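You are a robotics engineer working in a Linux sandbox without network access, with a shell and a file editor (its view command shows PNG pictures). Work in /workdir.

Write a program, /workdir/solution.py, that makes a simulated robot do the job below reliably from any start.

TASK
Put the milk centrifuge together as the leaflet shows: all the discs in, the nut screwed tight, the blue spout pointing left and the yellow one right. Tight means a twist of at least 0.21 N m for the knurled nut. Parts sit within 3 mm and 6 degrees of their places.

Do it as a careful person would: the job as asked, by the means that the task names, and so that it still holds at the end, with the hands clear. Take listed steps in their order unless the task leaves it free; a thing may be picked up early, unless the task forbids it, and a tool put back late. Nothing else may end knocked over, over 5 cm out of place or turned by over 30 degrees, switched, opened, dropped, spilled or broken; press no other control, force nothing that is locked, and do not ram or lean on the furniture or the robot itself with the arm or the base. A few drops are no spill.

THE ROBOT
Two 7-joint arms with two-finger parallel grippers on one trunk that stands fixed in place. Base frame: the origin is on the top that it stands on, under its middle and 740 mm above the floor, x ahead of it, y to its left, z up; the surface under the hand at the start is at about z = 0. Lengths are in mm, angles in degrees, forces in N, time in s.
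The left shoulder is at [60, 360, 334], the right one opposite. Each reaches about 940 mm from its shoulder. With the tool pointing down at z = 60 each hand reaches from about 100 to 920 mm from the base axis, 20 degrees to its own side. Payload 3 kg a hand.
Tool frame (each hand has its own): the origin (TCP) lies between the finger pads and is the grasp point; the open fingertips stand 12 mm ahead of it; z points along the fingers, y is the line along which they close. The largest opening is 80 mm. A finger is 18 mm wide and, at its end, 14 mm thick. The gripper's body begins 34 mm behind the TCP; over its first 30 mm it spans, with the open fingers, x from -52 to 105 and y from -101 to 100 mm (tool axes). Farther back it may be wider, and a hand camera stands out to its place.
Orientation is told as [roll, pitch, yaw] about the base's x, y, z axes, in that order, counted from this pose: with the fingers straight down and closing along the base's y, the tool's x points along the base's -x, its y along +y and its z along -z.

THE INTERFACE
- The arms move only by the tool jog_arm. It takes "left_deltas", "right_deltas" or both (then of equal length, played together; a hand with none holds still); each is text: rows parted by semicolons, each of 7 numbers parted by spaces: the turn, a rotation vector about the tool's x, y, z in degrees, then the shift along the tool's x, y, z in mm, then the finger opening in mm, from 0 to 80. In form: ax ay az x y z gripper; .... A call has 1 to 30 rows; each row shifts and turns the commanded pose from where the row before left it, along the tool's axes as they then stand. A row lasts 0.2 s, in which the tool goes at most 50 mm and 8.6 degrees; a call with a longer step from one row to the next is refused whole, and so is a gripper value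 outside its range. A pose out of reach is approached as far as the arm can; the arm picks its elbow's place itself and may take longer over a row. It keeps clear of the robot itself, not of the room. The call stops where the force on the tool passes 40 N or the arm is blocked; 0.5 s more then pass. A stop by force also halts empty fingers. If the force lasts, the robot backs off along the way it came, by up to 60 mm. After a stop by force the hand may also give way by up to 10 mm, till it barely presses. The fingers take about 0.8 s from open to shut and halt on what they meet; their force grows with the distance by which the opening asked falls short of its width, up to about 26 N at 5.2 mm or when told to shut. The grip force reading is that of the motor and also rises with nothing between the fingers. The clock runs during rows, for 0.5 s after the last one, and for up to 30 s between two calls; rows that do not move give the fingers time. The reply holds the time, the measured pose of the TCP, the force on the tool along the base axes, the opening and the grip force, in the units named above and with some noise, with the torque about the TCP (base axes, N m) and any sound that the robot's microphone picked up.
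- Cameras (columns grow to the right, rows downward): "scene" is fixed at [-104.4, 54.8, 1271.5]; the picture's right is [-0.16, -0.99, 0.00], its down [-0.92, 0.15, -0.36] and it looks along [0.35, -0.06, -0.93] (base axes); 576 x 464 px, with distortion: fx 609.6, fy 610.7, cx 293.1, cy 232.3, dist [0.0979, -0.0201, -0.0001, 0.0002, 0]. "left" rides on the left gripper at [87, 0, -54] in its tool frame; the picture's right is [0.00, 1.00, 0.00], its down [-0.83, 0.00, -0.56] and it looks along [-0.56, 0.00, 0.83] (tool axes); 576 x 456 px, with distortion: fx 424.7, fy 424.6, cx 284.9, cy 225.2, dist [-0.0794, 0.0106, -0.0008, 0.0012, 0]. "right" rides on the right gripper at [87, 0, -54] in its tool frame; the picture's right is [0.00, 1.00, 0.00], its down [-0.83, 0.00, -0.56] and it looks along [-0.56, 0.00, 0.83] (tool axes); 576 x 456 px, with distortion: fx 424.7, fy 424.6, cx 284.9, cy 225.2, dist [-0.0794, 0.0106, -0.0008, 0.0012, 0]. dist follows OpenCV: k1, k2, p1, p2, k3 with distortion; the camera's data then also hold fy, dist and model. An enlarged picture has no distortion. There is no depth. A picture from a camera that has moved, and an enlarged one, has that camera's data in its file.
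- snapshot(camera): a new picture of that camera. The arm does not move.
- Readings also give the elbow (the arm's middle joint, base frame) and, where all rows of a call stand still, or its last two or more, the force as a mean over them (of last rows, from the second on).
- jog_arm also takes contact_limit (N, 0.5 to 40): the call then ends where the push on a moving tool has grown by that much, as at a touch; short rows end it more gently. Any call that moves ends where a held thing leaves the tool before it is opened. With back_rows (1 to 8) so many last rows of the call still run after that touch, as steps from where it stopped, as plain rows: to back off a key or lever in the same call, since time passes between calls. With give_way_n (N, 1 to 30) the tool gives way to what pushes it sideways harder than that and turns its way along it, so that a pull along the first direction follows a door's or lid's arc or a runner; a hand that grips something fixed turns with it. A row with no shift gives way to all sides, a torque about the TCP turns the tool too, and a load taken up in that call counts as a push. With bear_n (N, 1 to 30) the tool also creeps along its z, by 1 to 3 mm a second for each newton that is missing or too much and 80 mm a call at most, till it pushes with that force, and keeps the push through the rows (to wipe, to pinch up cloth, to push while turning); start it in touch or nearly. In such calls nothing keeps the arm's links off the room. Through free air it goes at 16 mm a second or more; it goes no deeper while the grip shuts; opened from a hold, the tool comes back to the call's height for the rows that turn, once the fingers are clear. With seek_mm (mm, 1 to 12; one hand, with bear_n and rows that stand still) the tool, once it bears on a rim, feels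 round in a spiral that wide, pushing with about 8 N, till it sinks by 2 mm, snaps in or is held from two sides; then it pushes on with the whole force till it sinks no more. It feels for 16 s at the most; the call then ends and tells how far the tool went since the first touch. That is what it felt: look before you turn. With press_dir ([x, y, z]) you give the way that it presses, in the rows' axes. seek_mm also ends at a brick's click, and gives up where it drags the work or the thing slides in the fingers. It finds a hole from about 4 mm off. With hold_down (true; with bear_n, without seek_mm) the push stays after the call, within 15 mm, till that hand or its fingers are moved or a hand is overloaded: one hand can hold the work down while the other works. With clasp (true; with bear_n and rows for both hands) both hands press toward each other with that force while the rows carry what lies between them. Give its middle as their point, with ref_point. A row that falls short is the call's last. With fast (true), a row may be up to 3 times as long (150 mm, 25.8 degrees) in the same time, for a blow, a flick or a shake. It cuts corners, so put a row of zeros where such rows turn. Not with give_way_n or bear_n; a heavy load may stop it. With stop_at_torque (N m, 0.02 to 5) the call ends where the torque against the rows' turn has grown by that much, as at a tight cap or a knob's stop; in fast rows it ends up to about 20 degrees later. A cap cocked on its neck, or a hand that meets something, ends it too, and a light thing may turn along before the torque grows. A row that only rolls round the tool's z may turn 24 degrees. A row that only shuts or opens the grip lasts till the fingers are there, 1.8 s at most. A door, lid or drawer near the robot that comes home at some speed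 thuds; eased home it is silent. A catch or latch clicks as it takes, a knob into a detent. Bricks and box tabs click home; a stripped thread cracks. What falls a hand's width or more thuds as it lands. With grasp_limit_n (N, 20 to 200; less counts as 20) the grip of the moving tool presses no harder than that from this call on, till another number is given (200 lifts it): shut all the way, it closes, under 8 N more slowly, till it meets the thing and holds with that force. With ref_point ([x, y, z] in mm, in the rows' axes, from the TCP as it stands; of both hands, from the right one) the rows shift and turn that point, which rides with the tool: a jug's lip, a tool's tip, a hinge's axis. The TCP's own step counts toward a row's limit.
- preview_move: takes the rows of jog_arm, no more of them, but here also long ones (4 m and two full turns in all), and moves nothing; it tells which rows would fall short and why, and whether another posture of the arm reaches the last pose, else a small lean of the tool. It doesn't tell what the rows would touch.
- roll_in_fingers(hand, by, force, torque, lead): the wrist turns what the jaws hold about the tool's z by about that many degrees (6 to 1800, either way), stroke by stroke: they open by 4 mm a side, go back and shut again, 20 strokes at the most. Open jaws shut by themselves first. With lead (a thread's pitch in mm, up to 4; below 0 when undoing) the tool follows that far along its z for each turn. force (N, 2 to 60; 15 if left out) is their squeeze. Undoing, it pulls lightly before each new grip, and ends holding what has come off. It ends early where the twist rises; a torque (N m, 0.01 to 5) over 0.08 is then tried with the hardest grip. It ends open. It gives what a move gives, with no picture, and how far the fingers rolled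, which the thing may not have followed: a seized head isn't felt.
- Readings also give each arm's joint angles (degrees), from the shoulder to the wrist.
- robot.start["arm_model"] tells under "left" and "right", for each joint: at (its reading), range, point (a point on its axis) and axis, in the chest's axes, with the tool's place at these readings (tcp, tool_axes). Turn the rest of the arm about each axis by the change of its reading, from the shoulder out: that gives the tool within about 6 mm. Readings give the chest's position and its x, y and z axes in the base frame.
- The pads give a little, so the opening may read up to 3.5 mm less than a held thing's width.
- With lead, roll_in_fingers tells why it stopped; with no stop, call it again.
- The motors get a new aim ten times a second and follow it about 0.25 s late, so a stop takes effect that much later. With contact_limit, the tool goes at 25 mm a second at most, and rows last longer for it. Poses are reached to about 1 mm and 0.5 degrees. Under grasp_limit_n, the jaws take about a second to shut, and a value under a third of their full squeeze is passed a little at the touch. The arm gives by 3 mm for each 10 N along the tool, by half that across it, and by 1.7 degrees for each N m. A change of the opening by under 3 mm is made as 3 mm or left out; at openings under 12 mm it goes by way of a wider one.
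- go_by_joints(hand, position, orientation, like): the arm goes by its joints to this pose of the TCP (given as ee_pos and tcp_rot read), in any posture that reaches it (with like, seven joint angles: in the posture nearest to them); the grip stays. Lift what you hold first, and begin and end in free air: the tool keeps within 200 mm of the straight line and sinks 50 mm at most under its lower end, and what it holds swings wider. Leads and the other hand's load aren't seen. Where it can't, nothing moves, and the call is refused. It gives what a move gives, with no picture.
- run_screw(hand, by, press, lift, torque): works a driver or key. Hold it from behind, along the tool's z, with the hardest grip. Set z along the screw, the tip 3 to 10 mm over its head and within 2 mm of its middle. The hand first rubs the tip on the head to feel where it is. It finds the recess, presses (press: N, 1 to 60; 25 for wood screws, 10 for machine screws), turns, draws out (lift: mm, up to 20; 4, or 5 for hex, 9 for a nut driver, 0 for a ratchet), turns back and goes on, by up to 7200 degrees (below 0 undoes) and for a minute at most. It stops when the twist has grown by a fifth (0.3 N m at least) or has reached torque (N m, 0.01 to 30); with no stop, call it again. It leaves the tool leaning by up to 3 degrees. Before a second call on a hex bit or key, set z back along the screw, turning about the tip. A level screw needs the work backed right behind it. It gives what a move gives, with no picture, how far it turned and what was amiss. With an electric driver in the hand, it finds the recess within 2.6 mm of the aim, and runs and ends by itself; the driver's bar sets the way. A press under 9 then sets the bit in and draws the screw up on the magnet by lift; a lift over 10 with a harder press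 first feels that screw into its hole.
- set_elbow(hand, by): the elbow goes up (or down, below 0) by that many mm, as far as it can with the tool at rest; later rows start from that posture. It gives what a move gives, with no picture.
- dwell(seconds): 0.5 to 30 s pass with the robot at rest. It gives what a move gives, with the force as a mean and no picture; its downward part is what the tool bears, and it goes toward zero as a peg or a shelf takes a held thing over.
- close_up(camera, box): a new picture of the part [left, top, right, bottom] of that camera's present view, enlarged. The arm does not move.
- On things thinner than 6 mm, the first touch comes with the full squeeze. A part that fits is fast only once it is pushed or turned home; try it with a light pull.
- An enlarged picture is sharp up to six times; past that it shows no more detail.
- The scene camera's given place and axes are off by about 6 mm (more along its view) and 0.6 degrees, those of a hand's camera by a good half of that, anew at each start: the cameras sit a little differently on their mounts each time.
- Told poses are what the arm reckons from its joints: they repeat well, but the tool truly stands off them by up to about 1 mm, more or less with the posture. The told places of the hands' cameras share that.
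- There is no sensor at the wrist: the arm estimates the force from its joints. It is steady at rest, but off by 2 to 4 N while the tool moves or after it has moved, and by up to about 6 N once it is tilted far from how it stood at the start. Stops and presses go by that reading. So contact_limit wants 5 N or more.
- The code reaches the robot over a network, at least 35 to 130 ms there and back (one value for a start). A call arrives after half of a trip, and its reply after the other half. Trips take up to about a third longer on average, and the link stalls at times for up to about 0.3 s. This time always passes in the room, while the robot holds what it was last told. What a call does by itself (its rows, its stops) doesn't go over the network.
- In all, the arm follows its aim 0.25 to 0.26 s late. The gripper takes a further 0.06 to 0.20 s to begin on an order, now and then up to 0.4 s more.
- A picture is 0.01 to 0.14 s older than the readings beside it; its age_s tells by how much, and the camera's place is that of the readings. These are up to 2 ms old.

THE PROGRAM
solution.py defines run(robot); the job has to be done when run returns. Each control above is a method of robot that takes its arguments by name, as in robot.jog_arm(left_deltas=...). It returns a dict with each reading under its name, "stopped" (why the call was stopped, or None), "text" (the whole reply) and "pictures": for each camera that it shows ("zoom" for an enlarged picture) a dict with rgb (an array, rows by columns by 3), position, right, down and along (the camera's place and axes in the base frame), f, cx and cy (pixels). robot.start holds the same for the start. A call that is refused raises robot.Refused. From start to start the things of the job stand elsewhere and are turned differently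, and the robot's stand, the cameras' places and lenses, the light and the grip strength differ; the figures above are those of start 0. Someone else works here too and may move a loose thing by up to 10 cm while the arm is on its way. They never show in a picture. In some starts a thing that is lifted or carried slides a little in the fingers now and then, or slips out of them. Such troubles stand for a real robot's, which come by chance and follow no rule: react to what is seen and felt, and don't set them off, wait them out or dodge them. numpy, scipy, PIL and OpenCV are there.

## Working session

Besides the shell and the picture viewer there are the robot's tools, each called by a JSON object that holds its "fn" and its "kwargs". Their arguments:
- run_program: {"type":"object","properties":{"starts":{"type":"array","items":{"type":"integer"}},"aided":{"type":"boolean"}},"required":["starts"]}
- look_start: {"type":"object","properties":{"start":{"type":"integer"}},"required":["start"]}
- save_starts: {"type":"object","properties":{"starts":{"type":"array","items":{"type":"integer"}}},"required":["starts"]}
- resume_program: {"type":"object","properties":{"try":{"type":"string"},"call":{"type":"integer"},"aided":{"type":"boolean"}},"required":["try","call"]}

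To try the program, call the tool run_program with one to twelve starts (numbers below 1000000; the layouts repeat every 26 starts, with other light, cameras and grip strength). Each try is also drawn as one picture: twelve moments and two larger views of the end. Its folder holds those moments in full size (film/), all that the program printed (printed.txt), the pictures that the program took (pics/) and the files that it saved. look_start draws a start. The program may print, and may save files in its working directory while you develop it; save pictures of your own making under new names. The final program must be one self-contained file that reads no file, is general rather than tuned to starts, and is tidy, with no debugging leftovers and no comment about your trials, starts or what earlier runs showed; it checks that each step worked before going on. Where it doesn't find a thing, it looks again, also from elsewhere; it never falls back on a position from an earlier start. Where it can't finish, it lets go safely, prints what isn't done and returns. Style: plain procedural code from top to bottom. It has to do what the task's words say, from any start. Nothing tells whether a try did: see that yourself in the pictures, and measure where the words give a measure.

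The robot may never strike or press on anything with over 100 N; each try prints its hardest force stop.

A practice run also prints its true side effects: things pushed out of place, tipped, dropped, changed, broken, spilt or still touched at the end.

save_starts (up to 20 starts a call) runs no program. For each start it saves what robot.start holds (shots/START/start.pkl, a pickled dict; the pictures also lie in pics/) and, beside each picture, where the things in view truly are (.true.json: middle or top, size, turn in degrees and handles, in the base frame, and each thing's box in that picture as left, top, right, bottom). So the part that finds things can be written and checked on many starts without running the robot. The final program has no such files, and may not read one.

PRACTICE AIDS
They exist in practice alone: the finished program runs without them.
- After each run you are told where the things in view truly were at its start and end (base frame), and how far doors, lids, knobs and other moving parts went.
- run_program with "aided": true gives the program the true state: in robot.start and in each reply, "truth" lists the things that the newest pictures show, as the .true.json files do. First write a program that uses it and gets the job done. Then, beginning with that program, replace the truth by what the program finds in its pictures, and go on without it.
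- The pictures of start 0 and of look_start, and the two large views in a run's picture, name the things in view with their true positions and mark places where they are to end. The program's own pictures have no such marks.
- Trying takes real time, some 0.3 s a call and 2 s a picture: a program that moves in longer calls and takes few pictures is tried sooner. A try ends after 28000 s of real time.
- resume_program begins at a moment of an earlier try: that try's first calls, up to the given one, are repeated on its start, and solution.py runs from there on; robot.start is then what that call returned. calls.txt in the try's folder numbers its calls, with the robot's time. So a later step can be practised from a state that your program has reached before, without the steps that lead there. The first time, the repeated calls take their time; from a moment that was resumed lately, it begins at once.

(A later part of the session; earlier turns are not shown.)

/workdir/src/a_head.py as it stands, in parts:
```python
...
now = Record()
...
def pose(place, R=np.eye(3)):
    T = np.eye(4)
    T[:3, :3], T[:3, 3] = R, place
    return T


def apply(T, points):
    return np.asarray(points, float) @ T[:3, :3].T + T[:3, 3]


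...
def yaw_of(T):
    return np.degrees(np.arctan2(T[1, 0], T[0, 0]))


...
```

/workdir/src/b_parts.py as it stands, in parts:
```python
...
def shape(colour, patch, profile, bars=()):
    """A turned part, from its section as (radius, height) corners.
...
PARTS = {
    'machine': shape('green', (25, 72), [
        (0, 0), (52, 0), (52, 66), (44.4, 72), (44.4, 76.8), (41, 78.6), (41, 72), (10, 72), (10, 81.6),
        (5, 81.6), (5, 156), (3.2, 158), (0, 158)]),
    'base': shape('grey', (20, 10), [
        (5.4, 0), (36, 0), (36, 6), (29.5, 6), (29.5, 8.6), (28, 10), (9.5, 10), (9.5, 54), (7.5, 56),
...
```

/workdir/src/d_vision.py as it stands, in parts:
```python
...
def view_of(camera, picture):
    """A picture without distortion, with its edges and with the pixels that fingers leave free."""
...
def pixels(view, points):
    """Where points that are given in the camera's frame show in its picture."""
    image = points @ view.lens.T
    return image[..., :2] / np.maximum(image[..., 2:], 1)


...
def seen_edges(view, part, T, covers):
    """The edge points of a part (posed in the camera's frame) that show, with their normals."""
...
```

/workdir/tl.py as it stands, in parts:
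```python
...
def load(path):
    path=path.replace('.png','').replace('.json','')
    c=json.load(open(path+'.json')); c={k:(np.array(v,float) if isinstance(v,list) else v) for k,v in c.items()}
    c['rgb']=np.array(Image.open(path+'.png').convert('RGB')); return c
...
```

{"fn": "run_program", "kwargs": {"starts": [6,7,8,9,10,11,12,13,14,15,16,17]}}

```text
start 6: the program ran to its end; ended at 58 s after 38 calls; force stops 0; side effects: none; picture: runs/016_start6/film.png
truly, at the start (base frame, mm): bowl base middle [560.0, 225.0, 28.0], turned 164.0 degrees; rubber ring middle [628.0, 561.0, 4.0], turned 160.0 degrees; feed cone middle [515.0, -28.0, 24.0], turned -148.0 degrees; cone disc middle [276.0, 360.0, 7.0], turned 59.0 degrees; cone disc middle [355.0, 284.0, 25.0], turned -85.0 degrees; cone disc middle [362.0, 203.0, 25.0], turned -85.0 degrees; cone disc middle [423.0, 454.0, 25.0], turned -85.0 degrees; cone disc middle [430.0, 373.0, 25.0], turned -85.0 degrees; cone disc middle [437.0, 291.0, 25.0], turned -85.0 degrees; brass top disc middle [444.0, 209.0, 29.0], turned -85.0 degrees; bowl hood middle [627.0, 334.0, 26.0], turned 27.0 degrees; skim milk spout middle [199.0, -81.0, 26.0], turned 175.0 degrees; cream spout middle [230.0, -283.0, 19.0], turned -171.0 degrees; float chamber middle [385.0, -119.0, 21.0], turned -84.0 degrees; red float middle [462.0, -437.0, 8.0], turned 5.0 degrees; milk bowl middle [460.0, -294.0, 36.0], turned -88.0 degrees
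truly, at the end (base frame, mm): bowl base middle [560.0, 225.0, 28.0], turned 164.0 degrees; rubber ring middle [628.0, 561.0, 4.0], turned 160.0 degrees; feed cone middle [515.0, -28.0, 24.0], turned -148.0 degrees; cone disc middle [204.0, 477.0, 7.0], turned 93.0 degrees; cone disc middle [276.0, 360.0, 7.0], turned 59.0 degrees; cone disc middle [355.0, 284.0, 25.0], turned -85.0 degrees; cone disc middle [362.0, 203.0, 25.0], turned -85.0 degrees; cone disc middle [423.0, 454.0, 25.0], turned -85.0 degrees; cone disc middle [430.0, 373.0, 25.0], turned -85.0 degrees; cone disc middle [437.0, 291.0, 25.0], turned -85.0 degrees; brass top disc middle [444.0, 209.0, 29.0], turned -85.0 degrees; bowl hood middle [627.0, 334.0, 26.0], turned 27.0 degrees; skim milk spout middle [199.0, -81.0, 26.0], turned 175.0 degrees; cream spout middle [230.0, -283.0, 19.0], turned -171.0 degrees; float chamber middle [385.0, -119.0, 21.0], turned -84.0 degrees; red float middle [462.0, -437.0, 8.0], turned 5.0 degrees
missing []

start 7: the program ran to its end; ended at 55 s after 38 calls; force stops 0; side effects: none; picture: runs/016_start7/film.png
truly, at the start (base frame, mm): bowl base middle [474.0, -68.0, 28.0], turned 87.0 degrees; rubber ring middle [415.0, 290.0, 4.0], turned 178.0 degrees; feed cone middle [522.0, -264.0, 24.0], turned -167.0 degrees; cone disc middle [287.0, 312.0, 7.0], turned -165.0 degrees; cone disc middle [203.0, 131.0, 25.0], turned -87.0 degrees; cone disc middle [208.0, 49.0, 25.0], turned -87.0 degrees; cone disc middle [213.0, -32.0, 25.0], turned -87.0 degrees; cone disc middle [473.0, 271.0, 11.0], turned -113.0 degrees; cone disc middle [285.0, 136.0, 25.0], turned -87.0 degrees; cone disc middle [290.0, 54.0, 25.0],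 turned -87.0 degrees; brass top disc middle [295.0, -28.0, 29.0], turned -87.0 degrees; bowl hood middle [514.0, 146.0, 26.0], turned -35.0 degrees; skim milk spout middle [266.0, -386.0, 26.0], turned 79.0 degrees; float chamber middle [416.0, -365.0, 21.0], turned -91.0 degrees; red float middle [435.0, -735.0, 8.0], turned -135.0 degrees; milk bowl middle [521.0, -528.0, 36.0], turned -85.0 degrees
truly, at the end (base frame, mm): bowl base middle [474.0, -68.0, 28.0], turned 87.0 degrees; rubber ring middle [415.0, 290.0, 4.0], turned 178.0 degrees; feed cone middle [522.0, -264.0, 24.0], turned -167.0 degrees; cone disc middle [287.0, 312.0, 7.0], turned -165.0 degrees; cone disc middle [203.0, 131.0, 25.0], turned -87.0 degrees; cone disc middle [208.0, 49.0, 25.0], turned -87.0 degrees; cone disc middle [213.0, -32.0, 25.0], turned -87.0 degrees; cone disc middle [473.0, 271.0, 11.0], turned -113.0 degrees; cone disc middle [285.0, 136.0, 25.0], turned -87.0 degrees; cone disc middle [290.0, 54.0, 25.0], turned -87.0 degrees; brass top disc middle [295.0, -28.0, 29.0], turned -87.0 degrees; bowl hood middle [514.0, 146.0, 26.0], turned -35.0 degrees; skim milk spout middle [266.0, -386.0, 26.0], turned 79.0 degrees; cream spout middle [129.0, -583.0, 19.0], turned -5.0 degrees; float chamber middle [416.0, -365.0, 21.0], turned -91.0 degrees; red float middle [435.0, -735.0, 8.0], turned -135.0 degrees
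missing []

start 8: the program ran to its end; ended at 57 s after 38 calls; force stops 0; side effects: none; picture: runs/016_start8/film.png
truly, at the start (base frame, mm): bowl base middle [532.0, 13.0, 28.0], turned -166.0 degrees; rubber ring middle [526.0, 162.0, 4.0], turned -12.0 degrees; feed cone middle [587.0, 397.0, 24.0], turned -51.0 degrees; cone disc middle [219.0, 391.0, 7.0], turned 29.0 degrees; cone disc middle [194.0, 282.0, 7.0], turned 43.0 degrees; cone disc middle [293.0, 260.0, 25.0], turned -90.0 degrees; cone disc middle [293.0, 178.0, 25.0], turned -90.0 degrees; cone disc middle [374.0, 424.0, 25.0], turned -90.0 degrees; cone disc middle [374.0, 342.0, 25.0], turned -90.0 degrees; cone disc middle [375.0, 260.0, 25.0], turned -90.0 degrees; brass top disc middle [415.0, 108.0, 11.0], turned -16.0 degrees; bowl hood middle [518.0, 268.0, 26.0], turned 156.0 degrees; skim milk spout middle [204.0, -240.0, 26.0], turned -169.0 degrees; cream spout middle [281.0, -424.0, 19.0], turned 83.0 degrees; float chamber middle [388.0, -170.0, 21.0], turned -97.0 degrees; red float middle [421.0, -545.0, 8.0], turned -4.0 degrees
truly, at the end (base frame, mm): bowl base middle [532.0, 13.0, 28.0], turned -166.0 degrees; rubber ring middle [526.0, 162.0, 4.0], turned -12.0 degrees; feed cone middle [587.0, 397.0, 24.0], turned -51.0 degrees; cone disc middle [219.0, 391.0, 7.0], turned 29.0 degrees; cone disc middle [194.0, 282.0, 7.0], turned 43.0 degrees; cone disc middle [293.0, 260.0, 25.0], turned -90.0 degrees; cone disc middle [293.0, 178.0, 25.0], turned -90.0 degrees; cone disc middle [374.0, 424.0, 25.0], turned -90.0 degrees; cone disc middle [374.0, 342.0, 25.0], turned -90.0 degrees; cone disc middle [375.0, 260.0, 25.0], turned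 -90.0 degrees; brass top disc middle [415.0, 108.0, 11.0], turned -16.0 degrees; bowl hood middle [518.0, 268.0, 26.0], turned 156.0 degrees; skim milk spout middle [204.0, -240.0, 26.0], turned -169.0 degrees; cream spout middle [281.0, -424.0, 19.0], turned 83.0 degrees; float chamber middle [388.0, -170.0, 21.0], turned -97.0 degrees; red float middle [421.0, -545.0, 8.0], turned -4.0 degrees
missing []

start 9: the program ran to its end; ended at 54 s after 38 calls; force stops 0; side effects: none; picture: runs/016_start9/film.png
truly, at the start (base frame, mm): bowl base middle [549.0, 5.0, 28.0], turned -43.0 degrees; rubber ring middle [356.0, 464.0, 4.0], turned 99.0 degrees; feed cone middle [546.0, 230.0, 24.0], turned 149.0 degrees; cone disc middle [220.0, 369.0, 7.0], turned 121.0 degrees; cone disc middle [299.0, 281.0, 25.0], turned -90.0 degrees; cone disc middle [299.0, 199.0, 25.0], turned -90.0 degrees; cone disc middle [254.0, 97.0, 12.0], turned 21.0 degrees; cone disc middle [381.0, 363.0, 25.0], turned -90.0 degrees; cone disc middle [381.0, 281.0, 25.0], turned -90.0 degrees; cone disc middle [381.0, 199.0, 25.0], turned -90.0 degrees; brass top disc middle [398.0, 36.0, 11.0], turned -30.0 degrees; bowl hood middle [556.0, 349.0, 26.0], turned 34.0 degrees; skim milk spout middle [268.0, -288.0, 26.0], turned 2.0 degrees; cream spout middle [277.0, -461.0, 19.0], turned 32.0 degrees; float chamber middle [197.0, -34.0, 21.0], turned -22.0 degrees; red float middle [485.0, -578.0, 8.0], turned 128.0 degrees
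truly, at the end (base frame, mm): bowl base middle [549.0, 5.0, 28.0], turned -43.0 degrees; rubber ring middle [356.0, 464.0, 4.0], turned 99.0 degrees; feed cone middle [546.0, 230.0, 24.0], turned 149.0 degrees; cone disc middle [220.0, 369.0, 7.0], turned 121.0 degrees; cone disc middle [299.0, 281.0, 25.0], turned -90.0 degrees; cone disc middle [299.0, 199.0, 25.0], turned -90.0 degrees; cone disc middle [254.0, 97.0, 12.0], turned 21.0 degrees; cone disc middle [381.0, 363.0, 25.0], turned -90.0 degrees; cone disc middle [381.0, 281.0, 25.0], turned -90.0 degrees; cone disc middle [381.0, 199.0, 25.0], turned -90.0 degrees; brass top disc middle [398.0, 36.0, 11.0], turned -30.0 degrees; bowl hood middle [556.0, 349.0, 26.0], turned 34.0 degrees; skim milk spout middle [268.0, -288.0, 26.0], turned 2.0 degrees; cream spout middle [277.0, -461.0, 19.0], turned 32.0 degrees; float chamber middle [197.0, -34.0, 21.0], turned -22.0 degrees; red float middle [485.0, -578.0, 8.0], turned 128.0 degrees
missing []

start 10: the program ran to its end; ended at 58 s after 38 calls; force stops 0; side effects: none; picture: runs/016_start10/film.png
truly, at the start (base frame, mm): bowl base middle [549.0, -37.0, 28.0], turned 104.0 degrees; rubber ring middle [253.0, 348.0, 4.0], turned -62.0 degrees; feed cone middle [618.0, 160.0, 24.0], turned 76.0 degrees; cone disc middle [324.0, 218.0, 25.0], turned -86.0 degrees; cone disc middle [211.0, 81.0, 7.0], turned -75.0 degrees; cone disc middle [337.0, 55.0, 25.0], turned -86.0 degrees; cone disc middle [293.0, -37.0, 12.0], turned -98.0 degrees; cone disc middle [406.0, 225.0, 25.0], turned -86.0 degrees; cone disc middle [413.0, 143.0, 25.0], turned -86.0 degrees; cone disc middle [419.0, 61.0, 25.0], turned -86.0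 degrees; brass top disc middle [408.0, -146.0, 11.0], turned 132.0 degrees; bowl hood middle [599.0, 64.0, 26.0], turned 95.0 degrees; skim milk spout middle [283.0, -387.0, 26.0], turned 114.0 degrees; cream spout middle [104.0, -523.0, 19.0], turned -84.0 degrees; float chamber middle [443.0, -292.0, 21.0], turned 159.0 degrees; red float middle [272.0, -592.0, 8.0], turned -118.0 degrees
truly, at the end (base frame, mm): bowl base middle [549.0, -37.0, 28.0], turned 104.0 degrees; rubber ring middle [253.0, 348.0, 4.0], turned -62.0 degrees; feed cone middle [618.0, 160.0, 24.0], turned 76.0 degrees; cone disc middle [324.0, 218.0, 25.0], turned -86.0 degrees; cone disc middle [211.0, 81.0, 7.0], turned -75.0 degrees; cone disc middle [337.0, 55.0, 25.0], turned -86.0 degrees; cone disc middle [293.0, -37.0, 12.0], turned -98.0 degrees; cone disc middle [406.0, 225.0, 25.0], turned -86.0 degrees; cone disc middle [413.0, 143.0, 25.0], turned -86.0 degrees; cone disc middle [419.0, 61.0, 25.0], turned -86.0 degrees; brass top disc middle [408.0, -146.0, 11.0], turned 132.0 degrees; bowl hood middle [599.0, 64.0, 26.0], turned 95.0 degrees; skim milk spout middle [283.0, -387.0, 26.0], turned 114.0 degrees; cream spout middle [104.0, -523.0, 19.0], turned -84.0 degrees; float chamber middle [443.0, -292.0, 21.0], turned 159.0 degrees; red float middle [272.0, -592.0, 8.0], turned -118.0 degrees
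missing []

start 11: the program ran to its end; ended at 66 s after 42 calls; force stops 0; side effects: none; picture: runs/016_start11/film.png
truly, at the start (base frame, mm): bowl base middle [424.0, 50.0, 28.0], turned 77.0 degrees; rubber ring middle [519.0, 527.0, 4.0], turned 16.0 degrees; feed cone middle [553.0, 129.0, 24.0], turned 66.0 degrees; cone disc middle [264.0, 481.0, 25.0], turned -87.0 degrees; cone disc middle [268.0, 399.0, 25.0], turned -87.0 degrees; cone disc middle [272.0, 317.0, 25.0], turned -87.0 degrees; cone disc middle [299.0, 194.0, 14.0], turned -166.0 degrees; cone disc middle [346.0, 485.0, 25.0], turned -87.0 degrees; cone disc middle [350.0, 403.0, 25.0], turned -87.0 degrees; cone disc middle [353.0, 321.0, 25.0], turned -87.0 degrees; brass top disc middle [448.0, 167.0, 11.0], turned -88.0 degrees; bowl hood middle [533.0, 398.0, 26.0], turned 58.0 degrees; skim milk spout middle [248.0, -54.0, 26.0], turned -45.0 degrees; cream spout middle [231.0, -258.0, 19.0], turned -76.0 degrees; float chamber middle [408.0, -107.0, 21.0], turned -88.0 degrees; red float middle [610.0, -249.0, 8.0], turned -79.0 degrees
truly, at the end (base frame, mm): bowl base middle [424.0, 50.0, 28.0], turned 77.0 degrees; rubber ring middle [519.0, 527.0, 4.0], turned 16.0 degrees; feed cone middle [553.0, 129.0, 24.0], turned 66.0 degrees; cone disc middle [264.0, 481.0, 25.0], turned -87.0 degrees; cone disc middle [268.0, 399.0, 25.0], turned -87.0 degrees; cone disc middle [272.0, 317.0, 25.0], turned -87.0 degrees; cone disc middle [299.0, 194.0, 14.0], turned -166.0 degrees; cone disc middle [346.0, 485.0, 25.0], turned -87.0 degrees; cone disc middle [350.0, 403.0, 25.0], turned -87.0 degrees; cone disc middle [353.0, 321.0, 25.0],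 turned -87.0 degrees; brass top disc middle [448.0, 167.0, 11.0], turned -88.0 degrees; bowl hood middle [533.0, 398.0, 26.0], turned 58.0 degrees; skim milk spout middle [248.0, -54.0, 26.0], turned -45.0 degrees; cream spout middle [231.0, -258.0, 19.0], turned -76.0 degrees; float chamber middle [408.0, -107.0, 21.0], turned -88.0 degrees; red float middle [610.0, -249.0, 8.0], turned -79.0 degrees
missing []

start 12: the program ran to its end; ended at 55 s after 38 calls; force stops 0; side effects: none; picture: runs/016_start12/film.png
truly, at the start (base frame, mm): bowl base middle [499.0, 147.0, 28.0], turned -173.0 degrees; rubber ring middle [580.0, 295.0, 4.0], turned 167.0 degrees; feed cone middle [541.0, -190.0, 24.0], turned 31.0 degrees; cone disc middle [232.0, 214.0, 7.0], turned -92.0 degrees; cone disc middle [206.0, 100.0, 7.0], turned -53.0 degrees; cone disc middle [299.0, 49.0, 25.0], turned -90.0 degrees; cone disc middle [299.0, -33.0, 25.0], turned -90.0 degrees; cone disc middle [381.0, 213.0, 25.0], turned -90.0 degrees; cone disc middle [381.0, 131.0, 25.0], turned -90.0 degrees; cone disc middle [381.0, 49.0, 25.0], turned -90.0 degrees; brass top disc middle [381.0, -33.0, 29.0], turned -90.0 degrees; bowl hood middle [596.0, 168.0, 26.0], turned -3.0 degrees; skim milk spout middle [269.0, -379.0, 26.0], turned 128.0 degrees; cream spout middle [148.0, -546.0, 19.0], turned 177.0 degrees; float chamber middle [480.0, -302.0, 21.0], turned -173.0 degrees; red float middle [487.0, -597.0, 8.0], turned -177.0 degrees
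truly, at the end (base frame, mm): bowl base middle [499.0, 147.0, 28.0], turned -173.0 degrees; rubber ring middle [580.0, 295.0, 4.0], turned 167.0 degrees; feed cone middle [541.0, -190.0, 24.0], turned 31.0 degrees; cone disc middle [232.0, 214.0, 7.0], turned -92.0 degrees; cone disc middle [206.0, 100.0, 7.0], turned -53.0 degrees; cone disc middle [299.0, 49.0, 25.0], turned -90.0 degrees; cone disc middle [299.0, -33.0, 25.0], turned -90.0 degrees; cone disc middle [381.0, 213.0, 25.0], turned -90.0 degrees; cone disc middle [381.0, 131.0, 25.0], turned -90.0 degrees; cone disc middle [381.0, 49.0, 25.0], turned -90.0 degrees; brass top disc middle [381.0, -33.0, 29.0], turned -90.0 degrees; bowl hood middle [596.0, 168.0, 26.0], turned -3.0 degrees; skim milk spout middle [269.0, -379.0, 26.0], turned 128.0 degrees; cream spout middle [148.0, -546.0, 19.0], turned 177.0 degrees; float chamber middle [480.0, -302.0, 21.0], turned -173.0 degrees; red float middle [487.0, -597.0, 8.0], turned -177.0 degrees
missing ['tap']

start 13: the program ran to its end; ended at 57 s after 38 calls; force stops 0; side effects: none; picture: runs/016_start13/film.png
truly, at the start (base frame, mm): bowl base middle [453.0, 220.0, 28.0], turned -81.0 degrees; rubber ring middle [541.0, 397.0, 4.0], turned -2.0 degrees; feed cone middle [453.0, 407.0, 24.0], turned 79.0 degrees; cone disc middle [202.0, 490.0, 11.0], turned -40.0 degrees; cone disc middle [248.0, 363.0, 25.0], turned -82.0 degrees; cone disc middle [258.0, 282.0, 25.0], turned -82.0 degrees; cone disc middle [282.0, 142.0, 11.0], turned 112.0 degrees; cone disc middle [370.0, 500.0, 11.0], turned 99.0 degrees; cone disc middle [329.0, 374.0, 25.0], turned -82.0 degrees; cone disc middle [340.0, 293.0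, 25.0], turned -82.0 degrees; brass top disc middle [351.0, 212.0, 29.0], turned -82.0 degrees; bowl hood middle [647.0, 436.0, 26.0], turned -14.0 degrees; skim milk spout middle [204.0, -193.0, 26.0], turned 42.0 degrees; float chamber middle [475.0, 53.0, 21.0], turned 0.0 degrees; red float middle [412.0, -149.0, 8.0], turned 77.0 degrees; milk bowl middle [595.0, -399.0, 36.0], turned -71.0 degrees
truly, at the end (base frame, mm): bowl base middle [453.0, 220.0, 28.0], turned -81.0 degrees; rubber ring middle [541.0, 397.0, 4.0], turned -2.0 degrees; feed cone middle [453.0, 407.0, 24.0], turned 79.0 degrees; cone disc middle [202.0, 490.0, 11.0], turned -40.0 degrees; cone disc middle [248.0, 363.0, 25.0], turned -82.0 degrees; cone disc middle [258.0, 282.0, 25.0], turned -82.0 degrees; cone disc middle [282.0, 142.0, 11.0], turned 112.0 degrees; cone disc middle [370.0, 500.0, 11.0], turned 99.0 degrees; cone disc middle [329.0, 374.0, 25.0], turned -82.0 degrees; cone disc middle [340.0, 293.0, 25.0], turned -82.0 degrees; brass top disc middle [351.0, 212.0, 29.0], turned -82.0 degrees; bowl hood middle [647.0, 436.0, 26.0], turned -14.0 degrees; skim milk spout middle [204.0, -193.0, 26.0], turned 42.0 degrees; cream spout middle [255.0, -406.0, 19.0], turned -32.0 degrees; float chamber middle [475.0, 53.0, 21.0], turned 0.0 degrees; red float middle [412.0, -149.0, 8.0], turned 77.0 degrees
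missing []

start 14: the program ran to its end; ended at 69 s after 44 calls; force stops 0; side effects: none; picture: runs/016_start14/film.png
truly, at the start (base frame, mm): bowl base middle [418.0, 52.0, 28.0], turned -45.0 degrees; rubber ring middle [522.0, 164.0, 4.0], turned 102.0 degrees; feed cone middle [519.0, 41.0, 24.0], turned 95.0 degrees; cone disc middle [355.0, 499.0, 7.0], turned -116.0 degrees; cone disc middle [277.0, 324.0, 25.0], turned -92.0 degrees; cone disc middle [275.0, 242.0, 25.0], turned -92.0 degrees; cone disc middle [273.0, 160.0, 25.0], turned -92.0 degrees; cone disc middle [483.0, 390.0, 7.0], turned -141.0 degrees; cone disc middle [359.0, 322.0, 25.0], turned -92.0 degrees; cone disc middle [357.0, 240.0, 25.0], turned -92.0 degrees; brass top disc middle [355.0, 158.0, 29.0], turned -92.0 degrees; bowl hood middle [509.0, 300.0, 26.0], turned 0.0 degrees; skim milk spout middle [284.0, -184.0, 26.0], turned -83.0 degrees; cream spout middle [218.0, -369.0, 19.0], turned -76.0 degrees; float chamber middle [433.0, -166.0, 21.0], turned -91.0 degrees; red float middle [513.0, -451.0, 8.0], turned -10.0 degrees
truly, at the end (base frame, mm): bowl base middle [418.0, 52.0, 28.0], turned -45.0 degrees; rubber ring middle [522.0, 164.0, 4.0], turned 102.0 degrees; feed cone middle [519.0, 41.0, 24.0], turned 95.0 degrees; cone disc middle [355.0, 499.0, 7.0], turned -116.0 degrees; cone disc middle [277.0, 324.0, 25.0], turned -92.0 degrees; cone disc middle [275.0, 242.0, 25.0], turned -92.0 degrees; cone disc middle [273.0, 160.0, 25.0], turned -92.0 degrees; cone disc middle [483.0, 390.0, 7.0], turned -141.0 degrees; cone disc middle [359.0, 322.0, 25.0], turned -92.0 degrees; cone disc middle [357.0, 240.0, 25.0],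 turned -92.0 degrees; brass top disc middle [355.0, 158.0, 29.0], turned -92.0 degrees; bowl hood middle [509.0, 300.0, 26.0], turned 0.0 degrees; skim milk spout middle [284.0, -184.0, 26.0], turned -83.0 degrees; cream spout middle [218.0, -369.0, 19.0], turned -76.0 degrees; float chamber middle [433.0, -166.0, 21.0], turned -91.0 degrees; red float middle [513.0, -451.0, 8.0], turned -10.0 degrees
missing []

start 15: the program ran to its end; ended at 67 s after 44 calls; force stops 0; side effects: none; picture: runs/016_start15/film.png
truly, at the start (base frame, mm): bowl base middle [494.0, -168.0, 28.0], turned 103.0 degrees; rubber ring middle [459.0, 442.0, 4.0], turned -74.0 degrees; feed cone middle [537.0, 240.0, 24.0], turned -114.0 degrees; cone disc middle [229.0, 335.0, 7.0], turned -146.0 degrees; cone disc middle [211.0, 189.0, 7.0], turned 56.0 degrees; cone disc middle [299.0, 149.0, 25.0], turned -90.0 degrees; cone disc middle [299.0, 67.0, 25.0], turned -90.0 degrees; cone disc middle [381.0, 313.0, 25.0], turned -90.0 degrees; cone disc middle [381.0, 231.0, 25.0], turned -90.0 degrees; cone disc middle [381.0, 149.0, 25.0], turned -90.0 degrees; brass top disc middle [381.0, 67.0, 29.0], turned -90.0 degrees; bowl hood middle [662.0, 246.0, 26.0], turned 26.0 degrees; skim milk spout middle [193.0, -244.0, 26.0], turned 26.0 degrees; cream spout middle [181.0, -550.0, 19.0], turned 56.0 degrees; float chamber middle [697.0, -433.0, 21.0], turned 29.0 degrees; tap plug middle [558.0, -14.0, 41.0], turned -70.0 degrees
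truly, at the end (base frame, mm): bowl base middle [494.0, -168.0, 28.0], turned 103.0 degrees; rubber ring middle [459.0, 442.0, 4.0], turned -74.0 degrees; feed cone middle [537.0, 240.0, 24.0], turned -114.0 degrees; cone disc middle [229.0, 335.0, 7.0], turned -146.0 degrees; cone disc middle [211.0, 189.0, 7.0], turned 56.0 degrees; cone disc middle [299.0, 149.0, 25.0], turned -90.0 degrees; cone disc middle [299.0, 67.0, 25.0], turned -90.0 degrees; cone disc middle [381.0, 313.0, 25.0], turned -90.0 degrees; cone disc middle [381.0, 231.0, 25.0], turned -90.0 degrees; cone disc middle [381.0, 149.0, 25.0], turned -90.0 degrees; brass top disc middle [381.0, 67.0, 29.0], turned -90.0 degrees; bowl hood middle [662.0, 246.0, 26.0], turned 26.0 degrees; skim milk spout middle [193.0, -244.0, 26.0], turned 26.0 degrees; cream spout middle [181.0, -550.0, 19.0], turned 56.0 degrees; float chamber middle [697.0, -433.0, 21.0], turned 29.0 degrees; red float middle [445.0, -607.0, 8.0], turned 85.0 degrees
missing ['tap']

start 16: the program ran to its end; ended at 57 s after 38 calls; force stops 0; side effects: none; picture: runs/016_start16/film.png
truly, at the start (base frame, mm): bowl base middle [474.0, 185.0, 28.0], turned -138.0 degrees; rubber ring middle [469.0, 518.0, 4.0], turned 135.0 degrees; feed cone middle [641.0, 470.0, 24.0], turned -66.0 degrees; cone disc middle [232.0, 381.0, 25.0], turned -88.0 degrees; cone disc middle [235.0, 299.0, 25.0], turned -88.0 degrees; cone disc middle [238.0, 217.0, 25.0], turned -88.0 degrees; cone disc middle [208.0, 65.0, 7.0], turned -126.0 degrees; cone disc middle [475.0, 382.0, 7.0], turned -20.0 degrees; cone disc middle [317.0, 301.0, 25.0], turned -88.0 degrees; cone disc middle [320.0, 219.0, 25.0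], turned -88.0 degrees; brass top disc middle [414.0, 63.0, 11.0], turned -19.0 degrees; bowl hood middle [642.0, 369.0, 26.0], turned -60.0 degrees; skim milk spout middle [226.0, -169.0, 26.0], turned 8.0 degrees; float chamber middle [390.0, -149.0, 21.0], turned -58.0 degrees; red float middle [335.0, -563.0, 8.0], turned -157.0 degrees; milk bowl middle [591.0, -387.0, 36.0], turned 21.0 degrees
truly, at the end (base frame, mm): bowl base middle [474.0, 185.0, 28.0], turned -138.0 degrees; rubber ring middle [469.0, 518.0, 4.0], turned 135.0 degrees; feed cone middle [641.0, 470.0, 24.0], turned -66.0 degrees; cone disc middle [232.0, 381.0, 25.0], turned -88.0 degrees; cone disc middle [235.0, 299.0, 25.0], turned -88.0 degrees; cone disc middle [238.0, 217.0, 25.0], turned -88.0 degrees; cone disc middle [208.0, 65.0, 7.0], turned -126.0 degrees; cone disc middle [475.0, 382.0, 7.0], turned -20.0 degrees; cone disc middle [317.0, 301.0, 25.0], turned -88.0 degrees; cone disc middle [320.0, 219.0, 25.0], turned -88.0 degrees; brass top disc middle [414.0, 63.0, 11.0], turned -19.0 degrees; bowl hood middle [642.0, 369.0, 26.0], turned -60.0 degrees; skim milk spout middle [226.0, -169.0, 26.0], turned 8.0 degrees; cream spout middle [375.0, -396.0, 19.0], turned 23.0 degrees; float chamber middle [390.0, -149.0, 21.0], turned -58.0 degrees; red float middle [335.0, -563.0, 8.0], turned -157.0 degrees
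missing ['tap']

start 17: the program ran to its end; ended at 62 s after 38 calls; force stops 0; side effects: none; picture: runs/016_start17/film.png
truly, at the start (base frame, mm): bowl base middle [517.0, 155.0, 28.0], turned -73.0 degrees; rubber ring middle [345.0, 635.0, 4.0], turned -13.0 degrees; feed cone middle [236.0, 336.0, 24.0], turned 93.0 degrees; cone disc middle [194.0, 488.0, 7.0], turned 180.0 degrees; cone disc middle [333.0, 429.0, 25.0], turned -92.0 degrees; cone disc middle [330.0, 348.0, 25.0], turned -92.0 degrees; cone disc middle [328.0, 266.0, 25.0], turned -92.0 degrees; cone disc middle [417.0, 509.0, 25.0], turned -92.0 degrees; cone disc middle [415.0, 427.0, 25.0], turned -92.0 degrees; cone disc middle [412.0, 345.0, 25.0], turned -92.0 degrees; brass top disc middle [410.0, 263.0, 29.0], turned -92.0 degrees; bowl hood middle [551.0, 403.0, 26.0], turned -42.0 degrees; skim milk spout middle [237.0, -62.0, 26.0], turned 114.0 degrees; cream spout middle [200.0, -324.0, 19.0], turned -103.0 degrees; float chamber middle [435.0, -84.0, 21.0], turned 177.0 degrees; milk bowl middle [629.0, -268.0, 36.0], turned 84.0 degrees
truly, at the end (base frame, mm): bowl base middle [517.0, 155.0, 28.0], turned -73.0 degrees; rubber ring middle [345.0, 635.0, 4.0], turned -13.0 degrees; feed cone middle [236.0, 336.0, 24.0], turned 93.0 degrees; cone disc middle [194.0, 488.0, 7.0], turned 180.0 degrees; cone disc middle [333.0, 429.0, 25.0], turned -92.0 degrees; cone disc middle [330.0, 348.0, 25.0], turned -92.0 degrees; cone disc middle [328.0, 266.0, 25.0], turned -92.0 degrees; cone disc middle [417.0, 509.0, 25.0], turned -92.0 degrees; cone disc middle [415.0, 427.0, 25.0], turned -92.0 degrees; cone disc middle [412.0, 345.0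, 25.0], turned -92.0 degrees; brass top disc middle [410.0, 263.0, 29.0], turned -92.0 degrees; bowl hood middle [551.0, 403.0, 26.0], turned -42.0 degrees; skim milk spout middle [237.0, -62.0, 26.0], turned 114.0 degrees; cream spout middle [200.0, -324.0, 19.0], turned -103.0 degrees; float chamber middle [435.0, -84.0, 21.0], turned 177.0 degrees; red float middle [279.0, -478.0, 8.0], turned 69.0 degrees
missing []
```

```bash
cd /workdir; cat > lab.py <<'E'
"""offline access to logged runs, with all of the sources loaded"""
import pickle,time,sys,json,glob,os
from PIL import Image
import tl
for f in sorted(glob.glob('src/*.py')):
    if 'z_dev' not in f: exec(compile(open(f).read(),f,'exec'))
np.set_printoptions(precision=1,suppress=True,linewidth=190)
def note(*a): pass
def remember(*a): pass
def eye_of(view): return view.eye if hasattr(view,'eye') else view.told@now.corrections[view.camera]
RUNS={0:'010_start0',**{s:f'015_start{s}' for s in (1,2,3,4)},**{s:f'016_start{s}' for s in range(6,18)}}
def log_of(run): return pickle.load(open(f'runs/{run}/log.pkl','rb'))
def load_state(run,call=None):
    st=log_of(run)['states'];vars(now).update(dict(hints=[],mistaken=[],retries=0));vars(now).update(pickle.loads(st[min(st) if call is None else call]));return min(st) if call is None else call
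def snaps(run):
    cs=[int(l.split()[0]) for l in open(f'runs/{run}/calls.txt') if 'snapshot' in l]
    fs=sorted(glob.glob(f'runs/{run}/pics/*.png'),key=lambda f:int(f.split('/')[-1].split('_')[0]))[3:]
    return dict(zip(cs[::-1],fs[::-1]))
def view_at(run,call,w=80,S=None):
    f=(S or snaps(run))[call];h=f.split('_')[-1][:-4];now.reading[h+'_width']=w
    v=view_of(h,tl.load(f));v.eye=v.told@now.corrections[h];v.call=call;return v
def survey_views(run):
    c=load_state(run);S=snaps(run);vs=[view_at(run,k,80,S) for k in sorted(S) if k<=c]
    return [v for v in vs if v.told[2,3]>500][1:]
def overlay(view,items,scale=1,crop=None,covers=(),colour=(255,0,255)):
    im=np.clip(view.rgb,0,255).astype(np.uint8)
    im=cv2.resize(im,None,fx=scale,fy=scale,interpolation=cv2.INTER_CUBIC);ps=[]
    for name,T in items:
        Tc=np.linalg.inv(eye_of(view))@T
        p,n=seen_edges(view,PARTS[name],Tc,covers)
        if not len(p): continue
        for u in (pixels(view,apply(Tc,p))+0.5)*scale-0.5:
            ps.append(u);cv2.circle(im,(int(round(u[0])),int(round(u[1]))),0 if scale>=3 or scale<1 else 1,colour,-1)
    if crop and ps:
        c=(np.min(ps,0)+np.max(ps,0))/2;x0=int(np.clip(c[0]-crop/2,0,im.shape[1]-crop));y0=int(np.clip(c[1]-crop/2,0,im.shape[0]-crop));im=im[y0:y0+crop,x0:x0+crop]
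    return np.ascontiguousarray(im)
E
cat > t14.py <<'E'
from lab import *
for s,r in RUNS.items():
    load_state(r);m=now.machine[:2,3]
    print(s,'machine',m,'yaw',round(yaw_of(now.machine),1),'leaflet',now.leaflet[:2,3]-m,'solids',len(now.solids),[(t.name,*(t.pose[:2,3]).round().astype(int).tolist(),round(float(t.score),2)) for t in now.loose if t.name in('tap','nut','tank')],'min',min((round(float(t.score),2),t.name) for t in now.loose if t.name!='tap'))
E
python3 t14.py; grep -h calibrated runs/016*/notes.txt | awk '{print $3,$4,$(NF-3),$(NF-2),$(NF-1),$NF}' | tr '\n' ';'
```

```text
0 machine [ 309.6 -100.5] yaw 0.0 leaflet [282.3 -14.7] solids 5 [('tank', 476, -426, 0.46), ('nut', 534, -558, 0.4), ('tap', 604, -369, 0.38)] min (0.37, 'cone')
1 machine [ 310.1 -100.4] yaw 0.0 leaflet [301.3  15.6] solids 5 [('nut', 198, -635, 0.37), ('tank', 493, -438, 0.36), ('tap', 632, -560, 0.36)] min (0.29, 'blue spout')
2 machine [309.1  -0.4] yaw 0.0 leaflet [305.9 -41.7] solids 5 [('tank', 480, -360, 0.4), ('tap', 628, -294, 0.36), ('nut', 441, -495, 0.31)] min (0.31, 'nut')
3 machine [310.5 -99.6] yaw 0.0 leaflet [290.5 -15.8] solids 5 [('tank', 559, -483, 0.37), ('nut', 321, -479, 0.36), ('tap', 447, -186, 0.3)] min (0.32, 'base')
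4 machine [311.2 -49.9] yaw 0.0 leaflet [296.9 -29.9] solids 5 [('tank', 615, -438, 0.39), ('tap', 559, -138, 0.39), ('nut', 333, -509, 0.36)] min (0.35, 'float')
6 machine [309.4  48.9] yaw 0.5 leaflet [284.9 -25.7] solids 5 [('tap', 587, -424, 0.42), ('nut', 419, -500, 0.38), ('tank', 459, -293, 0.32)] min (0.31, 'chamber')
7 machine [ 309.5 -199.6] yaw 0.0 leaflet [299.4  -8.7] solids 5 [('tap', 616, -734, 0.48), ('tank', 520, -528, 0.41), ('nut', 384, -652, 0.37)] min (0.37, 'nut')
8 machine [309.9  -0.5] yaw 0.0 leaflet [301.9  15.1] solids 5 [('nut', 504, -538, 0.41), ('tank', 472, -345, 0.38), ('tap', 537, -86, 0.32)] min (0.34, 'base')
9 machine [309.9 -49.5] yaw -0.5 leaflet [309.5  -9. ] solids 5 [('tank', 573, -391, 0.4), ('nut', 424, -465, 0.36), ('tap', 571, 92, 0.34)] min (0.25, 'cone')
10 machine [ 309.7 -200.4] yaw 1.0 leaflet [302.7   2.6] solids 5 [('tank', 467, -561, 0.4), ('nut', 477, -691, 0.39), ('tap', 549, -243, 0.36)] min (0.27, 'base')
11 machine [309.2 100.6] yaw 0.0 leaflet [304.1 -13.7] solids 5 [('tank', 569, -396, 0.42), ('nut', 249, -417, 0.35), ('tap', 526, -221, 0.27)] min (0.3, 'chamber')
12 machine [ 309.6 -200.3] yaw 0.0 leaflet [298.9   5.5] solids 5 [('tank', 637, -533, 0.4), ('nut', 408, -610, 0.35)] min (0.33, 'base')
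13 machine [309.6  -0.3] yaw 0.0 leaflet [282.5 -43.2] solids 5 [('nut', 251, -590, 0.44), ('tank', 593, -399, 0.41), ('tap', 401, -268, 0.34)] min (0.34, 'float')
14 machine [309.6   0.3] yaw 0.0 leaflet [289.5  28.5] solids 5 [('tank', 445, -327, 0.44), ('tap', 522, -29, 0.37), ('nut', 421, -514, 0.36)] min (0.36, 'nut')
15 machine [ 309.9 -100.3] yaw 0.0 leaflet [303.  15.] solids 5 [('tank', 420, -472, 0.35), ('nut', 375, -595, 0.29)] min (0.29, 'nut')
16 machine [310.3   0.6] yaw 0.0 leaflet [303.7  -8. ] solids 5 [('nut', 228, -531, 0.4), ('tank', 590, -386, 0.38)] min (0.31, 'yellow spout')
17 machine [309.5 100.3] yaw 0.0 leaflet [293.7 -12.6] solids 5 [('tank', 628, -266, 0.44), ('tap', 297, -246, 0.41), ('nut', 479, -343, 0.38)] min (0.34, 'base')
left 4 [ 309.8 -200. ];right 4 0.41 [ 309.7 -200.4];left 4 -0.5] 0.40 [310.1 100.6];right 4 2.1] 0.42 [309.2 100.6];left 4 0.36 [ 309.2 -200.5];right 4 0.39 [ 309.6 -200.3];left 4 1.4] 0.43 [309.8 -0.9];right 4 -0.3] 0.42 [309.6 -0.3];left 4 -1.9] 0.42 [310.3 0.7];right 4 -0.8] 0.40 [309.6 0.3];left 4 0.42 [ 309.8 -100.4];right 4 0.39 [ 309.9 -100.3];left 4 0.4] 0.42 [310.2 0.6];right 4 ] 0.40 [310.3 0.6];left 4 ] 0.40 [310.6 100.1];right 4 0.1] 0.41 [309.5 100.3];left 4 ] 0.41 [309.9 49.6];right 4 0.2] 0.38 [309.4 48.9];left 4 0.42 [ 309.9 -199.4];right 4 0.43 [ 309.5 -199.6];left 4 -0.7] 0.42 [310.6 -0.1];right 4 -0.3] 0.41 [309.9 -0.5];left 4 0.9] 0.40 [309.4 -49.2];right 4 -0.2] 0.42 [309.9 -49.5];
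```

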